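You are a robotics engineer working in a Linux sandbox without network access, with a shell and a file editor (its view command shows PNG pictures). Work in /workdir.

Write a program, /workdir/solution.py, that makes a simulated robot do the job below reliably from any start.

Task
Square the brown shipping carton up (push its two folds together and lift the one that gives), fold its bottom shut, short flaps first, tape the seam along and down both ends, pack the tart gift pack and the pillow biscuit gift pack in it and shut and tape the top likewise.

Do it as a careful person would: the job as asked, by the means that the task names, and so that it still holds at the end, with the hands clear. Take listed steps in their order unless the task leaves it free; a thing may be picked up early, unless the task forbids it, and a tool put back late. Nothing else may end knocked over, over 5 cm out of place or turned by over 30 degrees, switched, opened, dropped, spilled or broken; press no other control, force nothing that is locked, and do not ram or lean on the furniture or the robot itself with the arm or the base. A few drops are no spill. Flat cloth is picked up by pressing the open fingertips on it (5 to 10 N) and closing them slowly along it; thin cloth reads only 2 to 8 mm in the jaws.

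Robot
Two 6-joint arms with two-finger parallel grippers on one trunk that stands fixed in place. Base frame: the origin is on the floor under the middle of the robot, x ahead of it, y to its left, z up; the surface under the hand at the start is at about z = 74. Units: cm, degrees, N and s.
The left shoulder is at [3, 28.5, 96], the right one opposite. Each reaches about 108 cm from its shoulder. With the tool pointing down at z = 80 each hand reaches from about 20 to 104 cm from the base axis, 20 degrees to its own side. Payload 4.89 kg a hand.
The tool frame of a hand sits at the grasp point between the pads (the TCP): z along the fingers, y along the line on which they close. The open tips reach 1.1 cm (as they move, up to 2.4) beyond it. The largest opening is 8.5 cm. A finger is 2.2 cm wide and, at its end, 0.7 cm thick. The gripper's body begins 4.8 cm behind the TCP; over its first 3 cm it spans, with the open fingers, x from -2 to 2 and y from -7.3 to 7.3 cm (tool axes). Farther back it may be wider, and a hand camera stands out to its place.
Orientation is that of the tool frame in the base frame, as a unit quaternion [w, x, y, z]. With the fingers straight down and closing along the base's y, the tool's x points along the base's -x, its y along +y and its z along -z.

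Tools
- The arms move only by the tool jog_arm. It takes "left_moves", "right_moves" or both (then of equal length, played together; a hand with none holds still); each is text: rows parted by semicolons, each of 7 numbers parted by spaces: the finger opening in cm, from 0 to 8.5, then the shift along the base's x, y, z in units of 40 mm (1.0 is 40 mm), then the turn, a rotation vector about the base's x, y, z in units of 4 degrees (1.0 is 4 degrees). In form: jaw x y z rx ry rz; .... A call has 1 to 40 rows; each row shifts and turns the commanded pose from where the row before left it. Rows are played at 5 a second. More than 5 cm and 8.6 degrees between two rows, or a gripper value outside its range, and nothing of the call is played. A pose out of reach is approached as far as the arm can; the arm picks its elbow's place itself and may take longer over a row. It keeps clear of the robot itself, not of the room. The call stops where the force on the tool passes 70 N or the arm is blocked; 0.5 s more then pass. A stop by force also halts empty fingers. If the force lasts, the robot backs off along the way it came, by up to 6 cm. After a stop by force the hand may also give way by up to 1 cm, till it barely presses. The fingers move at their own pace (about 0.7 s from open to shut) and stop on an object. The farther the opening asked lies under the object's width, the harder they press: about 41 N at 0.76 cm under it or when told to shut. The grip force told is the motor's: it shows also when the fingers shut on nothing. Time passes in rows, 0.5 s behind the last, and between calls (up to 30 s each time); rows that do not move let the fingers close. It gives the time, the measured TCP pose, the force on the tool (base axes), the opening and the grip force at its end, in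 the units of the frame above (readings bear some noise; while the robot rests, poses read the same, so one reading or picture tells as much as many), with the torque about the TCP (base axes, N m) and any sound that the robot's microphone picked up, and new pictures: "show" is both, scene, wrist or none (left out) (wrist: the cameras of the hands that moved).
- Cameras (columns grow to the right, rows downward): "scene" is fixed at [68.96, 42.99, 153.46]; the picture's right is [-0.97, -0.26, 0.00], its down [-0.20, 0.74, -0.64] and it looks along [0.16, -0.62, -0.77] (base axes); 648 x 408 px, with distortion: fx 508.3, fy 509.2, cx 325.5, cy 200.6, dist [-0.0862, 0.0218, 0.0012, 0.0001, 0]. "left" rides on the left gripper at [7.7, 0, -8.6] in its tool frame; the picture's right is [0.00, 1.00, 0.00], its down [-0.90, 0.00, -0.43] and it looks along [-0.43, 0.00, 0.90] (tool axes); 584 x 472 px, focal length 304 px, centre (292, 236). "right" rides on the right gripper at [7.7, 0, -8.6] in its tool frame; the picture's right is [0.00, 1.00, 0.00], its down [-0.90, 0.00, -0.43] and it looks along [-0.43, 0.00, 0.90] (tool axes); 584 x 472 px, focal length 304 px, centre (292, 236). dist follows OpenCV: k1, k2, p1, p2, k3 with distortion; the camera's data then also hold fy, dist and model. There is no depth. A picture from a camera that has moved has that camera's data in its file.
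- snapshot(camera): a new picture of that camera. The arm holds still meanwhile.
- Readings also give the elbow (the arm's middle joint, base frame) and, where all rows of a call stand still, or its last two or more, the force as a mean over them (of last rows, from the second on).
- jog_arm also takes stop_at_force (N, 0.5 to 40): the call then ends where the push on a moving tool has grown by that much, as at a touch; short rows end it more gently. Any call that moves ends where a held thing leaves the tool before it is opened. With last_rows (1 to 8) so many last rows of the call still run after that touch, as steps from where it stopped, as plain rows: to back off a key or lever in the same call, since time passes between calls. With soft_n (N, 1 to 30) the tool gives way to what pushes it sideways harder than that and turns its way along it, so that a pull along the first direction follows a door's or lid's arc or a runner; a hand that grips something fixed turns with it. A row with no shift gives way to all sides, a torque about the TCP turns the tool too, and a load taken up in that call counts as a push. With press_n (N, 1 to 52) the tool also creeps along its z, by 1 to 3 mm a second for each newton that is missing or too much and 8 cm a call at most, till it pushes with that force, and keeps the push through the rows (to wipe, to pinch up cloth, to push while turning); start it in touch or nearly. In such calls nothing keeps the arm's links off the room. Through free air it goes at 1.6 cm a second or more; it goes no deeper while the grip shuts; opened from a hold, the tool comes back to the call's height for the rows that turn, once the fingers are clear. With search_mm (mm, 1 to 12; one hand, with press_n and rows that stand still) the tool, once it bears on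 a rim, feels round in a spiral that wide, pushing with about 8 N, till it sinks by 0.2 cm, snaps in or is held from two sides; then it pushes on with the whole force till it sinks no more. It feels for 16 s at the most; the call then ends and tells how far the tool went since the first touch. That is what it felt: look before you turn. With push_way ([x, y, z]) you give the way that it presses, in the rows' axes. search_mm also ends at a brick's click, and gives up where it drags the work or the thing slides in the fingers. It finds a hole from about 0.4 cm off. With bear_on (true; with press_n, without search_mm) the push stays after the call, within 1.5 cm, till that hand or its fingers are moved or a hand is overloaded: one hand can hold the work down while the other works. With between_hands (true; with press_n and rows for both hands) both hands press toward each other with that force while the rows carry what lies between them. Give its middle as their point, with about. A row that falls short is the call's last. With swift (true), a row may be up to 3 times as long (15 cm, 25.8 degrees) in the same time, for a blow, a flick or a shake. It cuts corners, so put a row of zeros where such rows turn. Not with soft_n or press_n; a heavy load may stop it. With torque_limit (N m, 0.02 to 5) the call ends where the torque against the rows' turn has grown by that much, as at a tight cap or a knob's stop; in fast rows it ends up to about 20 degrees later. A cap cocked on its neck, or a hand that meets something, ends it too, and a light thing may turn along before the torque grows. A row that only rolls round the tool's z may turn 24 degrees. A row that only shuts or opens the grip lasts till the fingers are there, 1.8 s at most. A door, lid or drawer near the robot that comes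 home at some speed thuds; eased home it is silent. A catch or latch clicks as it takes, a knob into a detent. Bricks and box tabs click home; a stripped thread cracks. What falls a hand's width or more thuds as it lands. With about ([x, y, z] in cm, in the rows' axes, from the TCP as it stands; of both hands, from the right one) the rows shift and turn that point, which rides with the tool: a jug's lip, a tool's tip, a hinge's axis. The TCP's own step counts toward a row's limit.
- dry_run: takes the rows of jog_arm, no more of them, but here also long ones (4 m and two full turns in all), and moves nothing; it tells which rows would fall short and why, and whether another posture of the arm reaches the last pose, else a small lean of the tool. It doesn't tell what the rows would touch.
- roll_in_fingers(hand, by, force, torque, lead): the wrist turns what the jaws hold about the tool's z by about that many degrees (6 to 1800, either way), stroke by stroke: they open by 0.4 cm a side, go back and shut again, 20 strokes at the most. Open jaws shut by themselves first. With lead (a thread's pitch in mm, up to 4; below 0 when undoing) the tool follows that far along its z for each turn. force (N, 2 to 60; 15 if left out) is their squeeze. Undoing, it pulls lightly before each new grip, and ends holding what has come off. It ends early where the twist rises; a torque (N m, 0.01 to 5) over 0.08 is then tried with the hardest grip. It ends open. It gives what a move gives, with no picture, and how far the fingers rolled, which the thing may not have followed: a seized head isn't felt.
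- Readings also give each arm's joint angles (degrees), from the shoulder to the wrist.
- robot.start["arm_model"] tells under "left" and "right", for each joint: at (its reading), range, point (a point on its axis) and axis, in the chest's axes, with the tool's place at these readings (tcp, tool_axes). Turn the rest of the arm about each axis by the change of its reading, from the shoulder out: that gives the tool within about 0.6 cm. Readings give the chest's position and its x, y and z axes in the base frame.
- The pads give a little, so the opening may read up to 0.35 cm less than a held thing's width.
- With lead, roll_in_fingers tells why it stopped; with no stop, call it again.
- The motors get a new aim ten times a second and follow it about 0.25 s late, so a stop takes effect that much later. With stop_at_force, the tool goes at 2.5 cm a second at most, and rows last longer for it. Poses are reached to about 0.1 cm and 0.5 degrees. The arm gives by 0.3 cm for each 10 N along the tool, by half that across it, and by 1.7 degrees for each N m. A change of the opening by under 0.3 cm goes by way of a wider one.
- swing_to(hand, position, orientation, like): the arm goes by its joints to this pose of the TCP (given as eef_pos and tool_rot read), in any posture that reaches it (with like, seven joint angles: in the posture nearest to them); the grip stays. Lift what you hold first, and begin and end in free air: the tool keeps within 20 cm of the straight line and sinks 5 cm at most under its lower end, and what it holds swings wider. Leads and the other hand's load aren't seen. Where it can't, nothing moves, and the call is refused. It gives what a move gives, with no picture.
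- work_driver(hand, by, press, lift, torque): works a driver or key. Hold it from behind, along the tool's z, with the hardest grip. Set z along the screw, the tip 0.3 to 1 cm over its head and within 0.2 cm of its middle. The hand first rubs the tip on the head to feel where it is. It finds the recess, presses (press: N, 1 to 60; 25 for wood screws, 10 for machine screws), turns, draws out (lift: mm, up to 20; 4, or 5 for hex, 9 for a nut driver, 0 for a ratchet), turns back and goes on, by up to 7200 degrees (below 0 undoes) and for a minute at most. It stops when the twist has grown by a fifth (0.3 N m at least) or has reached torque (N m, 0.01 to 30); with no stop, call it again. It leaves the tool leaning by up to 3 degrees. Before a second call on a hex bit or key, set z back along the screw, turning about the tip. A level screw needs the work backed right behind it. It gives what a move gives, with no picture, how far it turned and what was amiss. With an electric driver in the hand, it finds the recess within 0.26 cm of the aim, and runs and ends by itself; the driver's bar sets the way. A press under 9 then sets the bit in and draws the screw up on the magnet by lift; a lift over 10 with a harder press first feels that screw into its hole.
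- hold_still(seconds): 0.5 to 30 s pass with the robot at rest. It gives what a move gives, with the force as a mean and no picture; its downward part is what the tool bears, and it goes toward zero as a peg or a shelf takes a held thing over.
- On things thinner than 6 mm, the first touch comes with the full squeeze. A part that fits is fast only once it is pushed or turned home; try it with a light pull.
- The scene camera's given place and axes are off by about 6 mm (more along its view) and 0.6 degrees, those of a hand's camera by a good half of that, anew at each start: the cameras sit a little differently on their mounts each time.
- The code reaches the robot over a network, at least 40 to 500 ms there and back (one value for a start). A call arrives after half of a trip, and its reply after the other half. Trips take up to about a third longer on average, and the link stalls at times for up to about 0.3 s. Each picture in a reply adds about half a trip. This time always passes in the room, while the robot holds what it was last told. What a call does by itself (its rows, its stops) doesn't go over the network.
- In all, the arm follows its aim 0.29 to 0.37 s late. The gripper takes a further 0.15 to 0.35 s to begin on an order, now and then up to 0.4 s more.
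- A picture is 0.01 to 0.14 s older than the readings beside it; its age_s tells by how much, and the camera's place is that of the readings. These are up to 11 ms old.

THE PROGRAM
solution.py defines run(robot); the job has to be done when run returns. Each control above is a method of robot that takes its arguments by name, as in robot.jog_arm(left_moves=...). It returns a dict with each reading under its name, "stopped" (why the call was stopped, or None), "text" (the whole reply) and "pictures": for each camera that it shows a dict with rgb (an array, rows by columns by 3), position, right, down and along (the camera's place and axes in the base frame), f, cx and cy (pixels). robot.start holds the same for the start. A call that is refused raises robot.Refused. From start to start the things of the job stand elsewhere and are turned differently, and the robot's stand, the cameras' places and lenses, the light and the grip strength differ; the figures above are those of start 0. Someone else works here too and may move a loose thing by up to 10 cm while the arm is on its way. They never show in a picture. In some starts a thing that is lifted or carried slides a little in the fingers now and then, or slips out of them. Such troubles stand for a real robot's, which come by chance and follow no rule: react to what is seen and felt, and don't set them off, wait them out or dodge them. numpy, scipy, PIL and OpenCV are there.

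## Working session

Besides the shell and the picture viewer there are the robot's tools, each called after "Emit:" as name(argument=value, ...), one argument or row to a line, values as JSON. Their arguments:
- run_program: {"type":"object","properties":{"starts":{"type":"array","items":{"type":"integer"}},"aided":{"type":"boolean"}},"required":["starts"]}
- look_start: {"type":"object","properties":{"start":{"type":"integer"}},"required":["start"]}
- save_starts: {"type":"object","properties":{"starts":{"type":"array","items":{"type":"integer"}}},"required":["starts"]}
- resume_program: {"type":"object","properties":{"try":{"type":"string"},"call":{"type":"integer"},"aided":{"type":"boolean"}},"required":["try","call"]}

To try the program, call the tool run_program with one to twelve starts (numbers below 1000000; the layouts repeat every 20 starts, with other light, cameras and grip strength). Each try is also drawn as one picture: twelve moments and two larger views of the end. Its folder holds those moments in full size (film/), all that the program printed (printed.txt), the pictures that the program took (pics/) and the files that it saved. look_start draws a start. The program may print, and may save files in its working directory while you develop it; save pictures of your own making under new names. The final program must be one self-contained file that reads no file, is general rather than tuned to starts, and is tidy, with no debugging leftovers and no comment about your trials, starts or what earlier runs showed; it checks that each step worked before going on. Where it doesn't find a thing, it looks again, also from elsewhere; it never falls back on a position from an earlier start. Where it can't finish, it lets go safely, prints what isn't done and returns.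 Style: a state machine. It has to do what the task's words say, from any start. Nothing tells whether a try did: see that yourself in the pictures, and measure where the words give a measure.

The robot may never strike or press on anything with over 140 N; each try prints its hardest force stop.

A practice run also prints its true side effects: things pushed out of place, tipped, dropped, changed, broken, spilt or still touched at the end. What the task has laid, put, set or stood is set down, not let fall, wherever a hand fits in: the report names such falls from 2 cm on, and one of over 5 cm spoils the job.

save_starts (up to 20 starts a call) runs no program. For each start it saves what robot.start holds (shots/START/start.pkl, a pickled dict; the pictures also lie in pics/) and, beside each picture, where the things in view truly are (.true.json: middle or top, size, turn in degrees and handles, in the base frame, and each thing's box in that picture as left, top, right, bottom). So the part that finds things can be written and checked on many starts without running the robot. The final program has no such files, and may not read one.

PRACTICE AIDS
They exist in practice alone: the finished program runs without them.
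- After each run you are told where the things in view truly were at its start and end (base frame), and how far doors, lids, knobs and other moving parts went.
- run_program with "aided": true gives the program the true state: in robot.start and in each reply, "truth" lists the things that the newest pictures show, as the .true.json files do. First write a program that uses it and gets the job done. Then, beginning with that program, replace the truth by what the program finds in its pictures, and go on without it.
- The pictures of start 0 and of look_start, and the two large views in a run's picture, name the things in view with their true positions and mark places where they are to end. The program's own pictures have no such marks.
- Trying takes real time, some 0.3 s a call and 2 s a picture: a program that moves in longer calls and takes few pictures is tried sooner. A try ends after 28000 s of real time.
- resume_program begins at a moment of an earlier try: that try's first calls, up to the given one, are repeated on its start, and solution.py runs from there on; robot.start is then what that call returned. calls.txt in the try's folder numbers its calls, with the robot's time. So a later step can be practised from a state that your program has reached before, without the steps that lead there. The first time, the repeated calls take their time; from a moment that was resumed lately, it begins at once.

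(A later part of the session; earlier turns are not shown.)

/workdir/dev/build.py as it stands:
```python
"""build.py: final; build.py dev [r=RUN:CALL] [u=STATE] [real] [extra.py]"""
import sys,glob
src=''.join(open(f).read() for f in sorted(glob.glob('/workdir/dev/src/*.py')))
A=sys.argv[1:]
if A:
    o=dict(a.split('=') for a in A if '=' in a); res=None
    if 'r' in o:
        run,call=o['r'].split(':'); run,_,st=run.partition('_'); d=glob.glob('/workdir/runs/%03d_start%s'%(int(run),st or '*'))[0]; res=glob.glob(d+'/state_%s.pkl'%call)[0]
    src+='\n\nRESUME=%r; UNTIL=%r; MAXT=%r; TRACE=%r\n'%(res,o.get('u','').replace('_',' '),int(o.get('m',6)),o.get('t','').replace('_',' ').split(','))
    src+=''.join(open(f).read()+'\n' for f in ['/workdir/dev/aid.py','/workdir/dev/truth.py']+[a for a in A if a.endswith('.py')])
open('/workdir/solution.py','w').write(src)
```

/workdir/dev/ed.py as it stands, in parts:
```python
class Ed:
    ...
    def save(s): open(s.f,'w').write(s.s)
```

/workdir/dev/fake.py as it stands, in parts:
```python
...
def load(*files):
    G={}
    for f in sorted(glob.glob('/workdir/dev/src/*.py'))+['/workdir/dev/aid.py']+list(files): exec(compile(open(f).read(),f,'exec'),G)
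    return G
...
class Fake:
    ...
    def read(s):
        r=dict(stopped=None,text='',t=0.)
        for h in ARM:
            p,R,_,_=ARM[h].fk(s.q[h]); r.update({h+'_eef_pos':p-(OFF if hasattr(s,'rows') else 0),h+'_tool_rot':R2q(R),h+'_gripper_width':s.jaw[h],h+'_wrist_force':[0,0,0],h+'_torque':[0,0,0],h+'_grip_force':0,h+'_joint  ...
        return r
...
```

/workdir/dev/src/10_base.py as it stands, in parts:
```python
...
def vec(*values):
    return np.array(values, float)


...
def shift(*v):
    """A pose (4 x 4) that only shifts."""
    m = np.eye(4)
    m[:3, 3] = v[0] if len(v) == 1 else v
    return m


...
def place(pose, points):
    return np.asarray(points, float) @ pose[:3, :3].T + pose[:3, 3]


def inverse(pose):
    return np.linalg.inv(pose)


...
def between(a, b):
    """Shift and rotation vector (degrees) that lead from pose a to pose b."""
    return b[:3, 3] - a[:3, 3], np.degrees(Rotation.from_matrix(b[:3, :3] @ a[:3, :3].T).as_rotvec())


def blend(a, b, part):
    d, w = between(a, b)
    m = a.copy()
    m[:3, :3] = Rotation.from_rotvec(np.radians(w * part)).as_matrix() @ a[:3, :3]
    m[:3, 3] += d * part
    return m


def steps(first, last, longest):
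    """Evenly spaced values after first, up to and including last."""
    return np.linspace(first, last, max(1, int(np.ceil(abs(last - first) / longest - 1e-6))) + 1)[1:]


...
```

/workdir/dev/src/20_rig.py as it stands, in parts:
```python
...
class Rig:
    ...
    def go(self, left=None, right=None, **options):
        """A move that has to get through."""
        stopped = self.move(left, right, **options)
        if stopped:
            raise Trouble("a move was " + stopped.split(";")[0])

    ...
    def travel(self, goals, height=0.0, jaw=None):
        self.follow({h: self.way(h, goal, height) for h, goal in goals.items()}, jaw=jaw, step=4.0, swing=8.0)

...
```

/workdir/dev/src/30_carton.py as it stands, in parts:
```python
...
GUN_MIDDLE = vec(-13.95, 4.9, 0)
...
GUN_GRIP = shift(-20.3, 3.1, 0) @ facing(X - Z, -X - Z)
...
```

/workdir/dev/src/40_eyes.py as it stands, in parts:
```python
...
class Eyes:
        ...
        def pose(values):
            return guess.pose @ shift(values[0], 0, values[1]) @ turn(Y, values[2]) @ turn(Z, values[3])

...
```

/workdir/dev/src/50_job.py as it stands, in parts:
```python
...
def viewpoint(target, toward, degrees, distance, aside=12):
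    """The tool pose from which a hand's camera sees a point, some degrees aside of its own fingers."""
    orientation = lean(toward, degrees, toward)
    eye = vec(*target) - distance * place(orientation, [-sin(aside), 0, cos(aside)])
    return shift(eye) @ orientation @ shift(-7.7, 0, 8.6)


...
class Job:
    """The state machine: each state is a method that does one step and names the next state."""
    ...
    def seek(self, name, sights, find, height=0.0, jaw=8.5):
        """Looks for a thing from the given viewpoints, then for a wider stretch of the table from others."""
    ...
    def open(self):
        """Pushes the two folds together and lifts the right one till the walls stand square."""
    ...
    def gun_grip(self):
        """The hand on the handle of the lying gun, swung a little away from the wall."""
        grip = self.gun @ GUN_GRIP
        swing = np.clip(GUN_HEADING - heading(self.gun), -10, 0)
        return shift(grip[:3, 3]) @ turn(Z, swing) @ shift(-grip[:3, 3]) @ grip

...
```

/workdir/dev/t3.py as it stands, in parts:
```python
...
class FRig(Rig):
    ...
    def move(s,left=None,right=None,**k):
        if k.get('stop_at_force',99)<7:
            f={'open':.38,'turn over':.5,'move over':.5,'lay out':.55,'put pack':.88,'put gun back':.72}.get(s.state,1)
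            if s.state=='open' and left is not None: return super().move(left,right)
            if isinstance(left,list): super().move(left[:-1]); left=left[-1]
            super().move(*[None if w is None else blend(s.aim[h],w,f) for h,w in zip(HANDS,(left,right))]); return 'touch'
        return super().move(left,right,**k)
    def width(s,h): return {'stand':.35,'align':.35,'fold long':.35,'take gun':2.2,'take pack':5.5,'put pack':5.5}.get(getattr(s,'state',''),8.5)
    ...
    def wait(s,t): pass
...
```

```bash
cd /workdir && grep -v "^roll" runs/036_start68/log.txt | cut -c1-220 | sed -n 25,140p; ls runs/036_start68 | grep -v pkl; sed -n 85,100p runs/036_start68/calls.txt | cut -c1-250; sed -n 285,296p runs/036_start68/calls.txt | cut -c1-250
```

```text
== look @67 t182
#70 carton K[ 67.1 -12.3  86.2] y-26 z1.00 a91 [[85, 85, 0, 0], [0, 0, 0, 0]] sup [0.91 0.9 ] err [0.4 0.1 0.1] 0.4 a1 f-2 1s
== fold long @70 t187
#72 fit_carton K[ 67.  -12.1  86.2] y-26 z1.00 a89 [[85, 85, 0, 0], [0, 0, 0, 0]] sup [0.81] err [0.4 0.4 0.1] 0.1 a-2 f-2 0s
#77 carton K[ 65.8 -12.5  86.2] y-29 z1.00 a90 [[85, 85, 0, 0], [0, 0, 0, 0]] sup [0.9] err [0.1 0.1 0.1] 0.3 a-0 f-2 1s
#85 carton K[ 65.8 -11.9  86.2] y-26 z1.00 a88 [[90, 90, 90, 90], [0, 0, 0, 0]] sup [0.92] err [0.1 0.2 0.1] 0.1 a0 f-2 1s
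== take gun @85 t222
#87 gun [ 78.5 -49.2  76.9] y1.6 sup [0.81] err [ 0.1 -0.2  0. ] 0s
#89 gun [ 78.4 -49.1  76.9] y2.1 sup [0.66] err [ 0.  -0.2  0. ] 0s
== aim roller @92 t241
?95 held_gun None sup []  0s
#95  t=248 L p[61.2 -9.7 93.8] F[-0.3  0.1  7.8] T[-0.01 -0.01  0.  ] w4.64 R p[ 72.4 -14.9 115.3] F[ 0.1  0.4 -4.9] T[-0.04  0.13  0.03] w2.20
aim roller: the roller was not found over the seam
== recover @96 t248
== put gun back @99 t257
== check seam @105 t276
?108 carton K[ 65.  -11.6  86.2] y-27 z1.00 a88 [[90, 90, 90, 90], [0, 0, 0, 0]] sup [0.81 0.83 0.84] err [ 0.1 -0.1  0.1] 0.1 a0 f38 1s
#111 tape_shown {'far end': 0.0, 'near end': 0.0, 'seam': 0.0} sup []  0s
#111  t=285 L p[ 54.1  -1.5 108. ] F[-0.8  0.6 -0.5] T[0.01 0.01 0.03] w8.55 R p[ 79.2 -24.7  96.5] F[-0.1  0.7  0.4] T[-0.05  0.01 -0.03] w8.49
check seam: no tape shows on the far end and the near end and the seam
== recover @112 t285
== look @115 t293
?118 carton K[ 65.  -11.6  86.2] y-27 z1.00 a88 [[90, 90, 90, 72], [0, 0, 0, 0]] sup [0.82] err [ 0.2 -0.1  0.1] 0.1 a0 f37 1s
== fold long @118 t297
#126 carton K[ 65.6 -10.2  86.2] y-27 z1.00 a88 [[90, 90, 90, 90], [0, 0, 0, 0]] sup [0.96] err [0.1 0.2 0.1] 0.1 a0 f-2 1s
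== take gun @126 t318
#128 gun [ 77.6 -52.   76.9] y-9.0 sup [0.82] err [ 0.2 -0.3  0. ] 0s
#130 gun [ 77.3 -51.9  76.9] y-9.3 sup [0.65] err [-0.1 -0.1  0. ] 0s
== aim roller @133 t337
#136 held_gun [ 69.7 -11.   94.6] y56.5 sup [] err [ 0. -0. -0.] 0s
#138 held_gun [ 69.2 -11.9  94.7] y8.6 sup [] err [-0.  -0.1  0. ] 0s
== tape far end @138 t346
== tape seam @149 t371
== tape near end @158 t409
  !168  heard: snap
== put gun back @170 t432
== check seam @176 t452
#179 carton K[ 65.8 -10.3  86.2] y-26 z1.00 a88 [[90, 90, 90, 90], [0, 0, 0, 0]] sup [0.91] err [ 0.2 -0.1  0.1] 0.0 a0 f-1 1s
#182 tape_shown {'far end': 0.25, 'near end': 0.52, 'seam': 0.81} sup []  0s
== look @182 t460
#185 carton K[ 65.8 -10.3  86.2] y-26 z1.00 a88 [[90, 90, 90, 90], [0, 0, 0, 0]] sup [0.91 0.92] err [ 0.2 -0.1  0.1] 0.0 a1 f-1 1s
== turn over @185 t464
#188 fit_carton K[ 65.6 -10.3  86.2] y-26 z1.00 a88 [[90, 90, 90, 90], [0, 0, 0, 0]] sup [0.9] err [-0.   0.   0.1] 0.2 a-0 f-1 0s
== look @194 t486
#197 carton K[ 65.3 -12.5  84.5] y-26 z0.00 a89 [[90, 90, 90, 90], [0, 0, 0, 0]] sup [0.91 0.91] err [ 0.2 -0.   0.2] 2.2 a1 f-1 1s
== turn over @197 t489
#200 fit_carton K[ 65.  -12.3  84.5] y-25 z0.00 a89 [[90, 90, 90, 90], [0, 0, 0, 0]] sup [0.91] err [-0.1  0.2  0.2] 2.4 a1 f-1 1s
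== look @206 t510
#209 carton K[ 66.1 -12.7  79.2] y173 z-1.00 a88 [[90, 90, 90, 90], [0, 0, 0, 0]] sup [0.89] err [ 0.1 -0.1 -0. ] 0.2 a-0 f-1 1s
== spread @209 t514
#212 fit_carton K[ 65.9 -12.7  79.2] y173 z-1.00 a88 [[90, 90, 90, 90], [0, 0, 0, 0]] sup [0.97] err [-0.1 -0.1 -0. ] 0.0 a0 f-1 0s
== look @215 t528
#218 carton K[ 66.1 -12.8  79.2] y173 z-1.00 a88 [[90, 90, 90, 90], [0, 0, -27, -27]] sup [0.83] err [ 0.1 -0.1 -0. ] 0.1 a-0 f-1 1s
== take pack @218 t531
#220 pack tart[59.3  8.4 75.9] y-2.0 w5.6 sup [0.7  0.69] err [0.2 0.1 0. ] 0s
#222 pack tart[59.1  8.1 75.9] y-1.0 w5.6 sup [0.96 0.57] err [-0.  -0.2  0. ] 0s
== put pack @225 t551
#229 carton K[ 65.8 -12.6  79.2] y173 z-1.00 a89 [[90, 90, 90, 90], [0, 0, -27, -27]] sup [0.77 0.76] err [-0.1  0.1 -0. ] 0.2 a1 f-1 1s
#230 held_pack tart[ 68.3 -12.5  93.2] y-97.5 w5.6 sup [0.96] err [ 0.1  0.1 -0.2] 0s
== check pack @234 t580
#236 in_carton 39.375 sup []  0s
== look @236 t586
#239 carton K[ 66.1 -12.8  79.2] y173 z-1.00 a88 [[90, 90, 90, 90], [0, 0, -27, -27]] sup [0.84] err [ 0.1 -0.1 -0. ] 0.0 a0 f-1 1s
== take pack @239 t589
#241 pack pillow[76.9  8.2 75.9] y25.7 w5.6 sup [0.97 0.61] err [0.1 0.1 0. ] 0s
#243 pack pillow[76.8  7.9 75.9] y25.9 w5.6 sup [0.87 0.76] err [-0.  -0.2  0. ] 0s
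== put pack @246 t609
#249 carton K[ 65.9 -12.6  79.2] y173 z-1.00 a88 [[90, 90, 90, 90], [0, 0, -27, -27]] sup [0.87 0.87] err [-0.1  0.1 -0. ] 0.2 a0 f-1 1s
#250 held_pack pillow[ 65.1 -12.5  92.4] y-98.1 w5.6 sup [0.81] err [ 0. -0. -0.] 0s
== check pack @254 t637
#256 in_carton 21.75 sup []  0s
== look @256 t642
#259 carton K[ 65.9 -12.7  79.2] y173 z-1.00 a88 [[90, 90, 90, 90], [0, 0, -27, -27]] sup [0.84 0.84] err [-0. -0. -0.] 0.1 a0 f-1 1s
== fold short @259 t645
#262 fit_carton K[ 65.8 -12.6  79.2] y173 z-1.00 a88 [[90, 90, 90, 90], [0, 0, -27, -27]] sup [0.86] err [-0.1  0.  -0. ] 0.3 a-0 f-1 1s
== look @267 t685
#270 carton K[ 65.8 -12.7  79.2] y174 z-1.00 a88 [[90, 90, 90, 90], [85, 85, -27, -27]] sup [0.87] err [-0.  0. -0.] 0.0 a0 f3 0s
== fold long @270 t690
#272 fit_carton K[ 65.6 -12.6  79.2] y174 z-1.00 a87 [[90, 90, 90, 90], [85, 85, -27, -27]] sup [0.87] err [-0.2  0.1 -0. ] 0.0 a-1 f3 0s
#277 carton K[ 66.  -12.8  79.2] y152 z-1.00 a88 [[90, 90, 90, 90], [85, 85, -27, 0]] sup [0.93] err [-0.1  0.  -0. ] 0.2 a-0 f3 1s
#285 carton K[ 66.3 -12.2  79.2] y153 z-1.00 a89 [[90, 90, 90, 90], [90, 90, 90, 90]] sup [0.91] err [-0.1  0.  -0. ] 0.2 a-0 f0 1s
== take gun @285 t733
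#287 gun [ 77.6 -51.9  76.9] y-7.9 sup [0.8] err [ 0.  -0.1  0. ] 0s
#289 gun [ 77.2 -51.9  76.9] y-8.6 sup [0.64] err [-0.3  0.1  0. ] 0s
== aim roller @292 t752
  !293 stopped in row 1 (right hand): the held thing left the tool; the commanded pose is now the measured one heard: thud, thud
#293  t=753 L p[ 61.1 -10.1  87.2] F[-2.7  0.9  7.4] T[0.03 0.02 0.02] w4.62 R p[ 54.9 -39.8  98.8] F[0.5 0.1 0.4] T[0.   0.   0.02] w0.00
aim roller: the tape gun has left the fingers
== recover @294 t753
== look @298 t764
#301 carton K[ 66.  -12.1  79.2] y153 z-1.00 a89 [[90, 90, 90, 90], [90, 90, 72, 69]] sup [0.9] err [-0.1 -0.  -0. ] 0.1 a-0 f19 1s
== fold long @301 t768
#309 carton K[ 66.4 -11.1  79.2] y153 z-1.00 a89 [[90, 90, 90, 90], [90, 90, 90, 90]] sup [0.9] err [-0.1  0.1 -0. ] 0.2 a-0 f-0 1s
== take gun @309 t789
?311 gun None sup [0.]  0s
?313 gun None sup [0.]  1s
?315 gun None sup [0.]  2s
?317 gun None sup [0.]  1s
#317  t=806 L p[61.4 -9.2 86.8] F[-0.6 -0.4 15.3] T[-0.02  0.05 -0.02] w4.58 R p[ 63.4 -30.  112.2] F[ 0.  -0.3 -1.9] T[0.   0.04 0.02] w7.00
take gun: the tape gun was not found
== recover @318 t806
== look @321 t817
?324 carton K[ 65.6 -10.7  79.2] y153 z-1.00 a89 [[90, 90, 90, 90], [90, 90, 90, 71]] sup [0.9] err [-0.1 -0.  -0. ] 0.1 a-0 f37 1s
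?327 fit_carton K[ 65.7 -10.7  79.2] y154 z-1.00 a90 [[90, 90, 90, 90], [90, 90, 90, 53]] sup [0.84] err [-0. -0. -0.] 0.4 a1 f37 1s
== look @333 t842
?336 carton K[ 66.  -12.6  79.2] y152 z-1.00 a89 [[90, 90, 90, 90], [90, 90, 90, 53]] sup [0.9] err [-0.1 -0.  -0. ] 0.3 a-0 f37 1s
== fold long @336 t846
#344 carton K[ 66.5 -11.4  79.2] y154 z-1.00 a89 [[90, 90, 90, 90], [90, 90, 90, 72]] sup [0.91] err [-0.1  0.1 -0. ] 0.2 a-0 f-18 1s
== take gun @344 t867
?346 gun None sup [0.]  0s
?348 gun None sup [0.]  1s
?350 gun None sup [0.]  2s
?352 gun None sup [0.]  1s
#352  t=883 L p[61.1 -9.9 86.8] F[-0.9  1.   9.4] T[-0.01  0.03  0.  ] w4.70 R p[ 63.6 -30.  112.3] F[-0.4 -0.5  0.5] T[-0.04 -0.03 -0.04] w7.04
^^^^^^^^^^^^^
  File "solution.py", line 912, in seek
calls.txt
film
film.png
log.txt
pics
printed.txt
solution.py
trouble112.png
trouble294.png
trouble318.png
trouble353.png
trouble96.png
85 222.7 s snapshot
86 228.3 s jog_arm
87 228.4 s snapshot
88 231.6 s jog_arm
89 231.7 s snapshot
90 235.5 s jog_arm
91 238.8 s jog_arm
92 241.2 s jog_arm
93 246.5 s jog_arm
94 248.2 s jog_arm
95 248.3 s snapshot
96 248.6 s snapshot
97 251.9 s jog_arm
98 254.5 s jog_arm
99 257.2 s jog_arm
100 259.9 s jog_arm
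285 733.0 s snapshot
286 737.9 s jog_arm
287 738.0 s snapshot
288 742.3 s jog_arm
289 742.4 s snapshot
290 746.2 s jog_arm
291 749.5 s jog_arm
292 751.8 s jog_arm
293 752.6 s jog_arm
294 752.7 s snapshot
295 756.1 s jog_arm
296 758.8 s jog_arm
```

```bash
cd /workdir && cat runs/036_start68/printed.txt | cut -c1-300 | head -40; ls runs/036_start68/film runs/036_start68/pics | head -40; grep -h "held_gun" runs/03[456]_start*/log.txt | cut -c1-120
```

```text
?3 gun None sup [0.49]  3s
?95 held_gun None sup []  0s
@95 aim roller: the roller was not found over the seam
?108 carton K[ 65.  -11.6  86.2] y-27 z1.00 a88 [[90, 90, 90, 90], [0, 0, 0, 0]] sup [0.81 0.83 0.84] err [ 0.1 -0.1  0.1] 0.1 a0 f38 1s
@111 check seam: no tape shows on the far end and the near end and the seam
?118 carton K[ 65.  -11.6  86.2] y-27 z1.00 a88 [[90, 90, 90, 72], [0, 0, 0, 0]] sup [0.82] err [ 0.2 -0.1  0.1] 0.1 a0 f37 1s
  !168  heard: snap
  !293 stopped in row 1 (right hand): the held thing left the tool; the commanded pose is now the measured one heard: thud, thud
@293 aim roller: the tape gun has left the fingers
?311 gun None sup [0.]  0s
?313 gun None sup [0.]  1s
?315 gun None sup [0.]  2s
?317 gun None sup [0.]  1s
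@317 take gun: the tape gun was not found
?324 carton K[ 65.6 -10.7  79.2] y153 z-1.00 a89 [[90, 90, 90, 90], [90, 90, 90, 71]] sup [0.9] err [-0.1 -0.  -0. ] 0.1 a-0 f37 1s
?327 fit_carton K[ 65.7 -10.7  79.2] y154 z-1.00 a90 [[90, 90, 90, 90], [90, 90, 90, 53]] sup [0.84] err [-0. -0. -0.] 0.4 a1 f37 1s
?336 carton K[ 66.  -12.6  79.2] y152 z-1.00 a89 [[90, 90, 90, 90], [90, 90, 90, 53]] sup [0.9] err [-0.1 -0.  -0. ] 0.3 a-0 f37 1s
?346 gun None sup [0.]  0s
?348 gun None sup [0.]  1s
?350 gun None sup [0.]  2s
?352 gun None sup [0.]  1s
@352 ^^^^^^^^^^^^^
  File "solution.py", line 912, in seek
    raise Trouble("the %s was not found" % name)
<run_path>.Trouble: the tape gun was not found

runs/036_start68/film:
00_0s.png
01_46s.png
02_71s.png
03_116s.png
04_191s.png
05_247s.png
06_318s.png
07_398s.png
08_556s.png
09_753s.png
10_807s.png
11_885s.png

runs/036_start68/pics:
000_left.json
000_left.png
000_right.json
000_right.png
000_scene.json
000_scene.png
002_left.json
002_left.png
003_right.json
003_right.png
006_left.json
006_left.png
007_right.json
007_right.png
010_left.json
010_left.png
011_right.json
011_right.png
014_left.json
014_left.png
015_right.json
015_right.png
025_left.json
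025_left.png
026_right.json
#93 held_gun [ 76.  -17.6  95.2] y63.6 sup [] err [ 0.  -0.1  0.2] 0s
#95 held_gun [ 75.8 -18.2  94.6] y-29.8 sup [] err [ 0.1 -0.   0.1] 0s
#164 held_gun [ 76.  -18.   95.2] y80.0 sup [] err [ 0.  -0.1  0.1] 0s
#231 held_gun [ 76.5 -18.1  94.8] y57.1 sup [] err [ 0.1 -0.   0.1] 0s
#92 held_gun [ 71.8 -13.5  95.2] y46.6 sup [] err [ 0.  -0.2  0.1] 0s
#159 held_gun [ 72.1 -14.   94.9] y73.4 sup [] err [ 0. -0. -0.] 0s
#226 held_gun [ 72.5 -13.6  94.7] y31.9 sup [] err [ 0.1 -0.1 -0.1] 0s
#92 held_gun [ 69.7 -22.8  95.2] y63.6 sup [] err [ 0.1 -0.1  0.1] 0s
#158 held_gun [ 70.4 -23.2  95.1] y64.1 sup [] err [ 0.  -0.1  0. ] 0s
#225 held_gun [ 71.2 -22.8  95.2] y47.0 sup [] err [ 0.  -0.   0.1] 0s
#92 held_gun [ 75.8 -12.9  94.9] y60.5 sup [] err [-0.  -0.1  0. ] 0s
#94 held_gun [ 75.3 -13.9  94.7] y116.4 sup [] err [ 0.  -0.2  0. ] 0s
#163 held_gun [ 76.2 -13.7  94.7] y42.6 sup [] err [ 0.1 -0.   0.1] 0s
#230 held_gun [ 76.3 -13.5  94.8] y54.2 sup [] err [ 0.1 -0.1  0. ] 0s
#298 held_gun [ 77.  -13.4  94.7] y52.2 sup [] err [ 0.  -0.1  0.1] 0s
#92 held_gun [ 76.  -13.1  95.6] y68.2 sup [] err [-0.  0. -0.] 0s
#114 held_gun [ 76.3 -22.3  94.9] y56.6 sup [] err [-0.  -0.1  0.1] 0s
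#116 held_gun [ 75.4 -23.4  94.5] y101.9 sup [] err [-0.  -0.1 -0.1] 0s
#92 held_gun [69.6 -8.2 95.4] y57.4 sup [] err [ 0.  -0.1  0. ] 0s
#247 held_gun [69.8 -9.1 87.8] y163.2 sup [] err [ 0.  -0.  -0.1] 0s
#92 held_gun [ 69.9 -12.7  95.1] y66.9 sup [] err [-0.  -0.2 -0.1] 0s
#94 held_gun [ 69.3 -13.8  94.7] y-156.1 sup [] err [ 0.  -0.1 -0. ] 0s
#250 held_gun [ 69.6 -13.3  87.4] y155.0 sup [] err [ 0.1 -0.  -0.2] 0s
?95 held_gun None sup []  0s
#136 held_gun [ 69.7 -11.   94.6] y56.5 sup [] err [ 0. -0. -0.] 0s
#138 held_gun [ 69.2 -11.9  94.7] y8.6 sup [] err [-0.  -0.1  0. ] 0s
#92 held_gun [ 76.3 -18.2  95.1] y58.6 sup [] err [ 0.  -0.1  0.1] 0s
#263 held_gun [ 76.3 -19.4  87.4] y-41.1 sup [] err [ 0.  -0.1 -0.1] 0s
#92 held_gun [ 76.8 -23.1  95.2] y58.7 sup [] err [ 0.  -0.1  0. ] 0s
#255 held_gun [ 76.5 -23.4  86.5] y-122.0 sup [] err [ 0.1  0.3 -0.1] 0s
#257 held_gun [ 76.7 -23.   86.7] y-145.0 sup [] err [ 0.   0.1 -0.1] 0s
```

View /workdir/runs/036_start68/film.png

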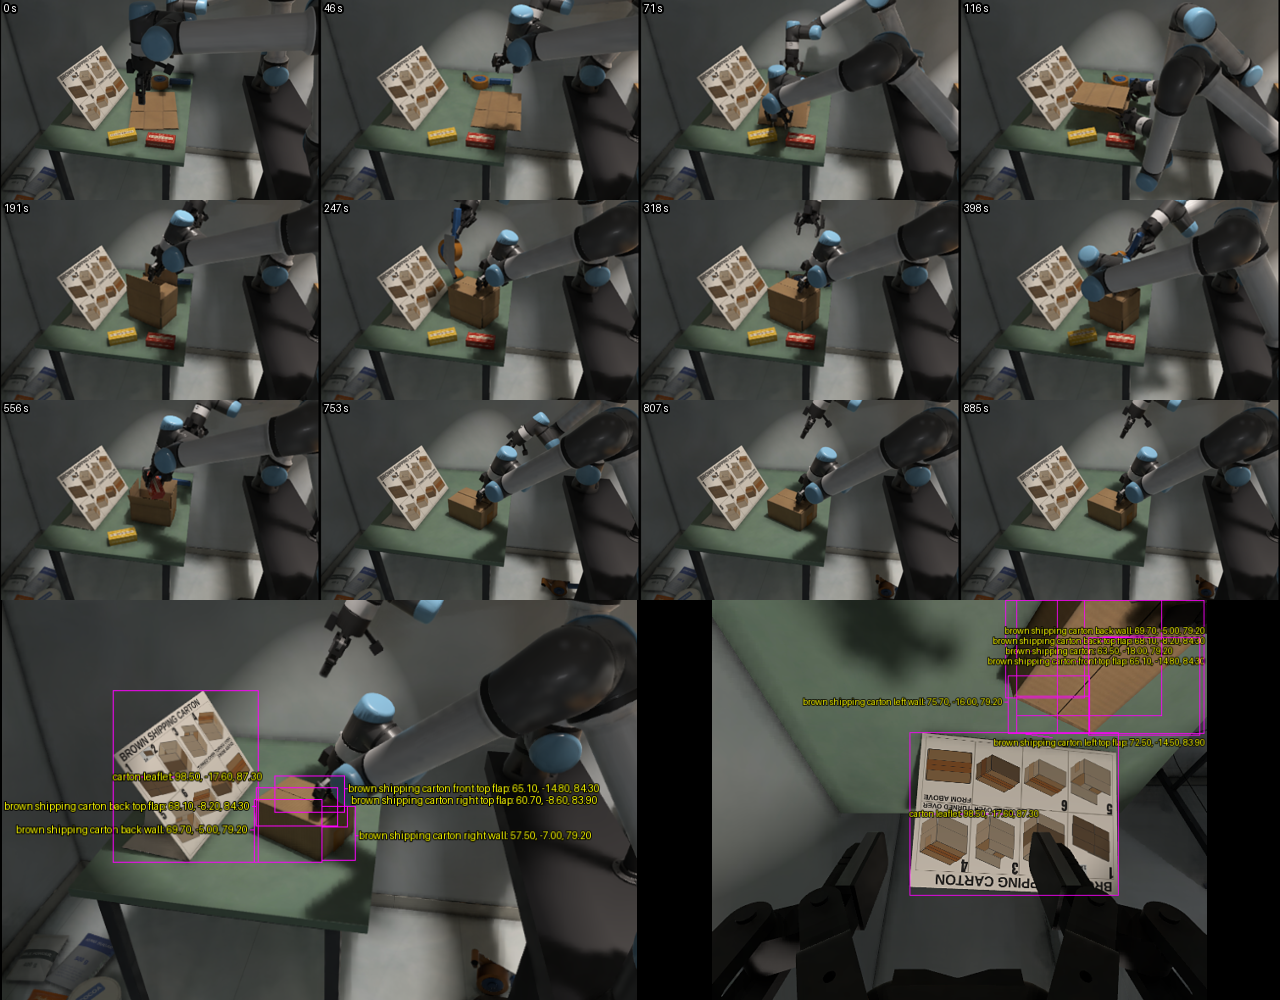

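```bash
cd /workdir && cat dev/tv1.py | head -60; cat > dev/g1.py <<'EOF'
import sys,glob,pickle,re
sys.path.insert(0,'/workdir/dev')
exec(''.join(open(f).read() for f in sorted(glob.glob('/workdir/dev/src/*.py'))))
class _U(pickle.Unpickler):
    def persistent_load(s,p): o=object.__new__(globals()[p[0]]); o.__dict__.update(p[1]); return o
np.set_printoptions(precision=2,suppress=True,linewidth=200)
for d in sorted(sum([glob.glob('/workdir/runs/%s_start*'%r) for r in sys.argv[1:]],[])):
    fs=sorted(glob.glob(d+'/state_*.pkl'),key=lambda f:int(re.findall(r'(\d+)\.pkl',f)[0]))
    for f in fs:
        try: R=_U(open(f,'rb')).load()
        except Exception as e: continue
        if R['state']=='aim roller':
            n=R['now']; w,x,y,z=n['right_tool_rot']; Rm=Rotation.from_quat([x,y,z,w]).as_matrix()
            print(d[-11:],R['n'],'lifted grip %.1f w%.2f'%(n['right_grip_force'],n['right_gripper_width']),'F',n['right_wrist_force'],'Ttool',np.array(n['right_torque'])@Rm,end=' ')
        if R['state']=='tape far end':
            g=R['job']['roller'].grip; dd,ww=between(GUN_GRIP,g); print('-> d',dd,'w',ww,'grip %.1f'%R['now']['right_grip_force'],end='')
        if R['state'] in('tape far end','recover'): print()
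EOF
python3 dev/g1.py 034 035 036 | grep -v '^$'
```

```text
from data import *
from PIL import Image, ImageDraw
import time
class PRig:
    def pose(s,h): return s.p['tools'][h]
    def width(s,h): return s.p['jaws'][h]
def new_eyes(): return Eyes(PRig())
def views(E,d):
    out=[]
    if 'mounts' in d: E.mounts,E.casts,E.known=d['mounts'].copy(),dict(d['casts']),d['known'].copy()
    for p in d['pictures']:
        if p['name'] in HANDS: E.rig.p=p; out.append(E.view(p['name'],p))
    return out
def show(v,colour,shapes=(),cols=((0,255,255),(255,0,255),(255,255,0),(0,255,0),(255,255,255),(255,128,0)),tint=.3):
    m=v.marks[colour]; im=(v.rgb/255)**.7*255
    im=im*(1-tint)+tint*np.stack([m.clip(0,1)*255,0*m,(-m).clip(0,1)*255],-1); im=im.astype('uint8').copy()
    for s,c in zip(shapes,cols):
        if s is None: continue
        cs,_=cv2.findContours(v.cover(s).astype('uint8'),cv2.RETR_LIST,cv2.CHAIN_APPROX_NONE); cv2.drawContours(im,cs,-1,c,1)
    return im
def sheet(ims,cols,scale,labels=None):
    W=Image.new('RGB',(int(584*scale)*cols,int(472*scale)*((len(ims)+cols-1)//cols)))
    for k,im in enumerate(ims):
        i=Image.fromarray(im); s=min(584/i.width,472/i.height)*scale; i=i.resize((int(i.width*s),int(i.height*s)),Image.LANCZOS)
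        if labels: ImageDraw.Draw(i).text((3,3),labels[k],fill=(255,255,0))
        W.paste(i,((k%cols)*int(584*scale),(k//cols)*int(472*scale)))
    W.save('/workdir/v/m.png')
def err(c,t):
    d=c.pose[:3,3]-t.pose[:3,3]; w=between(t.pose,c.pose)[1]
    return np.r_[d,w[2],c.angle-t.angle,np.where(getattr(t,'known',True),c.flaps-t.flaps,0).ravel()]
def perr(p,t,per=360): return None if p is None else np.r_[(p-t)[:2,3],wrap(heading(p)-heading(t),per)].round(1)
def get(a):
    r,n=a.split(':'); return see(glob.glob('/workdir/runs/%s/see_%s*'%(r.replace('_','_start'),n))[0])
034_start60 90 lifted grip 35.6 w2.21 F [0.0, -0.2, -3.6] Ttool [ 0.03  0.38 -0.07] -> d [ 0.7 -0.   0. ] w [ 0.   -1.69 -0.  ] grip 35.5
034_start60 161 lifted grip 36.2 w2.21 F [0.6, -0.2, -3.4] Ttool [ 0.03  0.34 -0.05] -> d [0.4 0.  0. ] w [ 0.   -1.13 -0.  ] grip 35.5
034_start60 228 lifted grip 35.8 w2.20 F [-0.5, -0.3, -4.0] Ttool [ 0.03  0.32 -0.1 ] -> d [ 0.2 -0.   0. ] w [-0.   -0.28 -0.  ] grip 35.9
034_start61 89 lifted grip 36.0 w2.17 F [-0.1, 0.1, -3.6] Ttool [ 0.07  0.32 -0.05] -> d [0.6 0.  0. ] w [ 0.   -1.13  0.  ] grip 35.8
034_start61 156 lifted grip 36.0 w2.15 F [-0.3, 0.4, -4.1] Ttool [ 0.02  0.29 -0.06] -> d [ 0.3  0.  -0. ] w [-0.   -0.85  0.  ] grip 35.6
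034_start61 223 lifted grip 35.7 w2.19 F [0.4, -0.2, -4.8] Ttool [ 0.09  0.35 -0.06] -> d [ 0.2 -0.  -0. ] w [ 0.   -0.28 -0.  ] grip 36.1
034_start62 89 lifted grip 30.0 w2.21 F [-0.6, 0.8, -3.8] Ttool [ 0.07  0.28 -0.03] -> d [0.5 0.  0. ] w [ 0.   -1.69 -0.  ] grip 29.9
034_start62 155 lifted grip 29.8 w2.17 F [-0.4, 0.7, -3.8] Ttool [ 0.03  0.33 -0.01] -> d [ 0.5 -0.  -0. ] w [ 0.   -1.41  0.  ] grip 29.9
034_start62 222 lifted grip 29.7 w2.18 F [-0.7, -0.7, -3.8] Ttool [ 0.03  0.33 -0.06] -> d [ 0.4 -0.  -0. ] w [ 0.   -1.41  0.  ] grip 29.2
034_start63 89 lifted grip 25.2 w2.21 F [0.1, 0.0, -4.4] Ttool [ 0.05  0.36 -0.08] -> d [0.2 0.  0. ] w [ 0.   -3.95 -0.  ] grip 25.7
034_start63 160 lifted grip 25.7 w2.21 F [0.9, 0.4, -4.1] Ttool [ 0.07  0.34 -0.07] -> d [ 0.1  0.  -0. ] w [ 0.   -0.85 -0.  ] grip 26.2
034_start63 227 lifted grip 26.1 w2.23 F [-1.2, -0.5, -4.3] Ttool [ 0.07  0.34 -0.09] -> d [ 0.1 -0.  -0. ] w [-0.   -1.13 -0.  ] grip 26.1
034_start63 295 lifted grip 25.5 w2.19 F [0.9, 1.0, -4.1] Ttool [ 0.08  0.35 -0.08] -> d [ 0.1 -0.   0. ] w [-0.   -1.98 -0.  ] grip 25.8
035_start64 89 lifted grip 38.5 w2.19 F [0.3, 0.7, -4.0] Ttool [ 0.09  0.32 -0.06] -> d [ 0.6 -0.   0. ] w [ 0.   -0.85 -0.  ] grip 38.2
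035_start65 111 lifted grip 24.8 w2.20 F [-0.3, -0.4, -3.2] Ttool [ 0.01  0.37 -0.05] -> d [ 0. -0.  0.] w [ 0.   -4.24  0.  ] grip 24.5
035_start66 89 lifted grip 39.9 w2.21 F [0.6, -0.5, -3.2] Ttool [ 0.02  0.33 -0.04] -> d [ 0.6  0.  -0. ] w [-0.   -1.41 -0.  ] grip 39.7
035_start66 244 lifted grip 40.2 w2.21 F [-0.2, -0.7, -4.1] Ttool [ 0.04  0.33 -0.03] -> d [ 0.2 -0.  -0. ] w [ 0. -0.  0.] grip 39.8
036_start67 89 lifted grip 30.6 w2.20 F [1.5, -0.1, -3.9] Ttool [ 0.04  0.32 -0.06] -> d [ 0.3 -0.   0. ] w [ 0.   -3.39  0.  ] grip 31.2
036_start67 247 lifted grip 31.0 w2.24 F [-0.4, 0.4, -4.9] Ttool [ 0.08  0.32 -0.07] -> d [-0.2 -0.  -0. ] w [ 0.   -0.28  0.  ] grip 30.7
036_start68 92 lifted grip 23.8 w2.20 F [-0.8, 0.3, -3.9] Ttool [ 0.07  0.31 -0.08] 
036_start68 133 lifted grip 23.9 w2.21 F [0.2, -0.4, -4.8] Ttool [ 0.08  0.35 -0.1 ] -> d [ 0.1 -0.  -0. ] w [ 0.   -2.82 -0.  ] grip 23.6
036_start68 292 lifted grip 17.4 w0.00 F [0.8, 0.5, -0.3] Ttool [ 0.01 -0.02  0.01] 
036_start69 89 lifted grip 37.8 w2.19 F [0.8, 0.3, -4.0] Ttool [ 0.03  0.35 -0.05] -> d [ 0.5 -0.   0. ] w [-0.   -1.13 -0.  ] grip 37.9
036_start69 260 lifted grip 38.0 w2.19 F [-0.1, 1.0, -3.9] Ttool [ 0.06  0.39 -0.06] -> d [-0. -0.  0.] w [-0. -0. -0.] grip 38.2
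036_start70 89 lifted grip 36.9 w2.22 F [0.4, 0.5, -4.0] Ttool [ 0.07  0.31 -0.06] -> d [ 0.5  0.  -0. ] w [ 0.   -1.13 -0.  ] grip 36.6
036_start70 252 lifted grip 36.4 w2.47 F [0.3, 0.1, -4.2] Ttool [ 0.06  0.35 -0.09] -> d [-0.1 -0.   0. ] w [-0.    3.11  0.  ] grip 35.5
```

```bash
cd /workdir && cat > dev/x7.py <<'EOF'
_tg=Job.take_gun
def take_gun(s):
    rig=s.rig; go=rig.go
    def go2(left=None,right=None,**k):
        if isinstance(right,list) and len(right)==2 and rig.holds['right']:
            a,b=right
            for p in [a]+[blend(a,b,t) for t in steps(0,1,.15)]:
                st=None
                try: go(right=p)
                except Trouble as e: st=e
                r=rig.robot.snapshot(camera='scene'); g=[t for t in r['truth'] if t['name']=='blue tape gun']
                save(r['pictures']['scene'],'lift%d'%rig.robot.n)
                G=rig.pose('right')@inverse(GUN_GRIP)
                print('lift',rig.pose('right')[:3,3].round(1),rig.width('right'),rig.now['right_grip_force'],np.array(rig.now['right_torque']),(place(inverse(G),g[0]['centre'])-GUN_MIDDLE).round(2) if g else None,st)
            return
        return go(left,right,**k)
    rig.go=go2
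    return _tg(s)
Job.take_gun=take_gun
EOF
python3 dev/build.py dev r=36_68:285 u=tape_far_end m=0; echo ok
```

```text
ok
```

Emit:
resume_program(
  try="036_start68",
  call=285,
  aided=true,
)

```text
start 68: the program ran to its end; ended at 683 s after 2 calls; force stops 3, the hardest at 687 N; side effects: parcel gun on the floor; parcel tarts on the floor; parcel pillows on the floor; parcel tarts was dropped, not set down; parcel was dropped, not set down; parcel gun was dropped, not set down; picture: runs/037_start68/film.png
truly, at the start (base frame, cm): brown shipping carton middle [65.8, -10.7, 74.2], turned -80.0 degrees; tart gift pack middle [59.1, 8.3, 75.9], turned -1.0 degrees; brown shipping carton inside top [61.5, -11.4, 81.3], turned -80.0 degrees; pillow biscuit gift pack middle [76.8, 8.1, 75.9], turned -154.0 degrees; brown shipping carton back bottom flap middle [59.7, -25.9, 75.1], turned to 0.0 degrees (shut 90.0, open 0.0); blue tape gun middle [64.3, -44.5, 76.9], turned 2.0 degrees; brown shipping carton back wall middle [68.2, -24.5, 75.1], turned to 178.0 degrees (shut 90.0, open 0.0); brown shipping carton back top flap middle [76.7, -23.0, 75.1], turned to 0.0 degrees (shut 90.0, open 0.0); brown shipping carton front bottom flap middle [57.3, -12.2, 74.2], turned to 0.0 degrees (shut 90.0, open 0.0); brown shipping carton left bottom flap middle [57.2, -9.1, 74.8], turned to 0.0 degrees (shut 90.0, open 0.0); brown shipping carton left wall middle [65.3, -7.7, 74.8], turned to 2.0 degrees (shut 90.0, open 0.0); brown shipping carton front top flap middle [74.4, -9.2, 74.2], turned to 0.0 degrees (shut 90.0, open 0.0); brown shipping carton left top flap middle [73.5, -6.3, 74.8], turned to 0.0 degrees (shut 90.0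, open 0.0)
truly, at the end (base frame, cm): brown shipping carton middle [85.2, 61.7, 4.5], turned -72.0 degrees; tart gift pack middle [41.7, 29.2, 1.9], turned -137.0 degrees; brown shipping carton inside top [77.1, 59.1, 4.4], turned -72.0 degrees; pillow biscuit gift pack middle [76.6, 30.9, 1.9], turned 74.0 degrees
truly, parts that move: brown shipping carton back bottom flap turns from 90 (shut) to 0 (open) degrees: 0 at the start, -1.5 to 90 on the way, 52.3 at the end; brown shipping carton back wall turns from 90 (shut) to 0 (open) degrees: 178 at the start, 45 to 178 on the way, 90.7 at the end; brown shipping carton back top flap turns from 90 (shut) to 0 (open) degrees: 0 at the start, 0 to 6 on the way, 1.4 at the end; brown shipping carton front bottom flap turns from 90 (shut) to 0 (open) degrees: 0 at the start, -1.5 to 90.3 on the way, 52.9 at the end; brown shipping carton left bottom flap turns from 90 (shut) to 0 (open) degrees: 0 at the start, -23.7 to 143.3 on the way, 87.4 at the end; brown shipping carton left wall turns from 90 (shut) to 0 (open) degrees: 2 at the start, 2 to 135 on the way, 89.3 at the end; brown shipping carton front top flap turns from 90 (shut) to 0 (open) degrees: 0 at the start, -8.6 to 6.9 on the way, -6.8 at the end; brown shipping carton left top flap turns from 90 (shut) to 0 (open) degrees: 0 at the start, 0 to 1.2 on the way, 1.2 at the end
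  !286 stopped in row 3 (right hand): the arm was blocked (arm near the robot's body); the commanded pose is now the  the right upper arm leant on something, up to 577 N
@286 ("a move was " + stopped.split(";")[0])
<run_path>.Trouble: a move was stopped in row 3 (right hand): the arm was blocked (arm near the robot's body)
```

```bash
cd /workdir && cat > dev/x7.py <<'EOF'
def look(s):
    rig=s.rig; spy=rig.robot
    def gun():
        r=spy.snapshot(camera='scene'); g=[t for t in r['truth'] if t['name']=='blue tape gun']
        return g[0] if g else None
    rig.travel({'left':viewpoint((70,10,74),vec(-1,.5,0),10,50)})
    for u,jaw,fast in [(0,0,0),(0,0,1),(0,0,1),(0,0,1),(0,1.7,0),(0,1.8,0),(0,1.9,0),(1.2,0,1),(1.2,1.8,0),(1.2,1.9,0)]:
        sight = viewpoint(place(s.gun, GUN_MIDDLE), vec(-1, 0.25, 0), 8, 36)
        s.gun = s.seek("tape gun", {"right": sight}, lambda views, reach: s.eyes.gun(views, s.gun, reach), height=rig.aim["right"][2, 3], jaw=7)
        grip=shift(s.gun[:3,0]*u)@s.gun_grip(); GG=shift(u,0,0)@GUN_GRIP
        rig.travel({"right": shift(0, 0, 7) @ grip})
        rig.go(right=grip, step=0.5, stop_at_force=10)
        rig.grip(["right"], jaw, rest=8)
        o='. u%.1f jaw%.1f fast%d grip%.1f w%.2f'%(u,jaw,fast,rig.now['right_grip_force'],rig.width('right'))
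        rig.move(right=shift(0,0,6)@grip,step=3 if fast else .5)
        for k in range(3):
            g=gun(); G=rig.pose('right')@inverse(GG)
            o+=' | %s T%.2f'%((place(inverse(G),g['centre'])-GUN_MIDDLE).round(2) if g else None,np.linalg.norm(rig.now['right_torque']))
            rig.wait(2)
        print(o[2:])
        rig.move(right=grip,step=.5,stop_at_force=6)
        rig.grip(['right'],7); rig.move(right=shift(0,0,10)@rig.aim['right'])
    return None
Job.look=look
EOF
python3 dev/build.py dev m=0 x7.py 2>&1 | tail -1; python3 dev/build.py dev m=0 dev/x7.py; echo ok
```

```text
FileNotFoundError: [Errno 2] No such file or directory: 'x7.py'
ok
```

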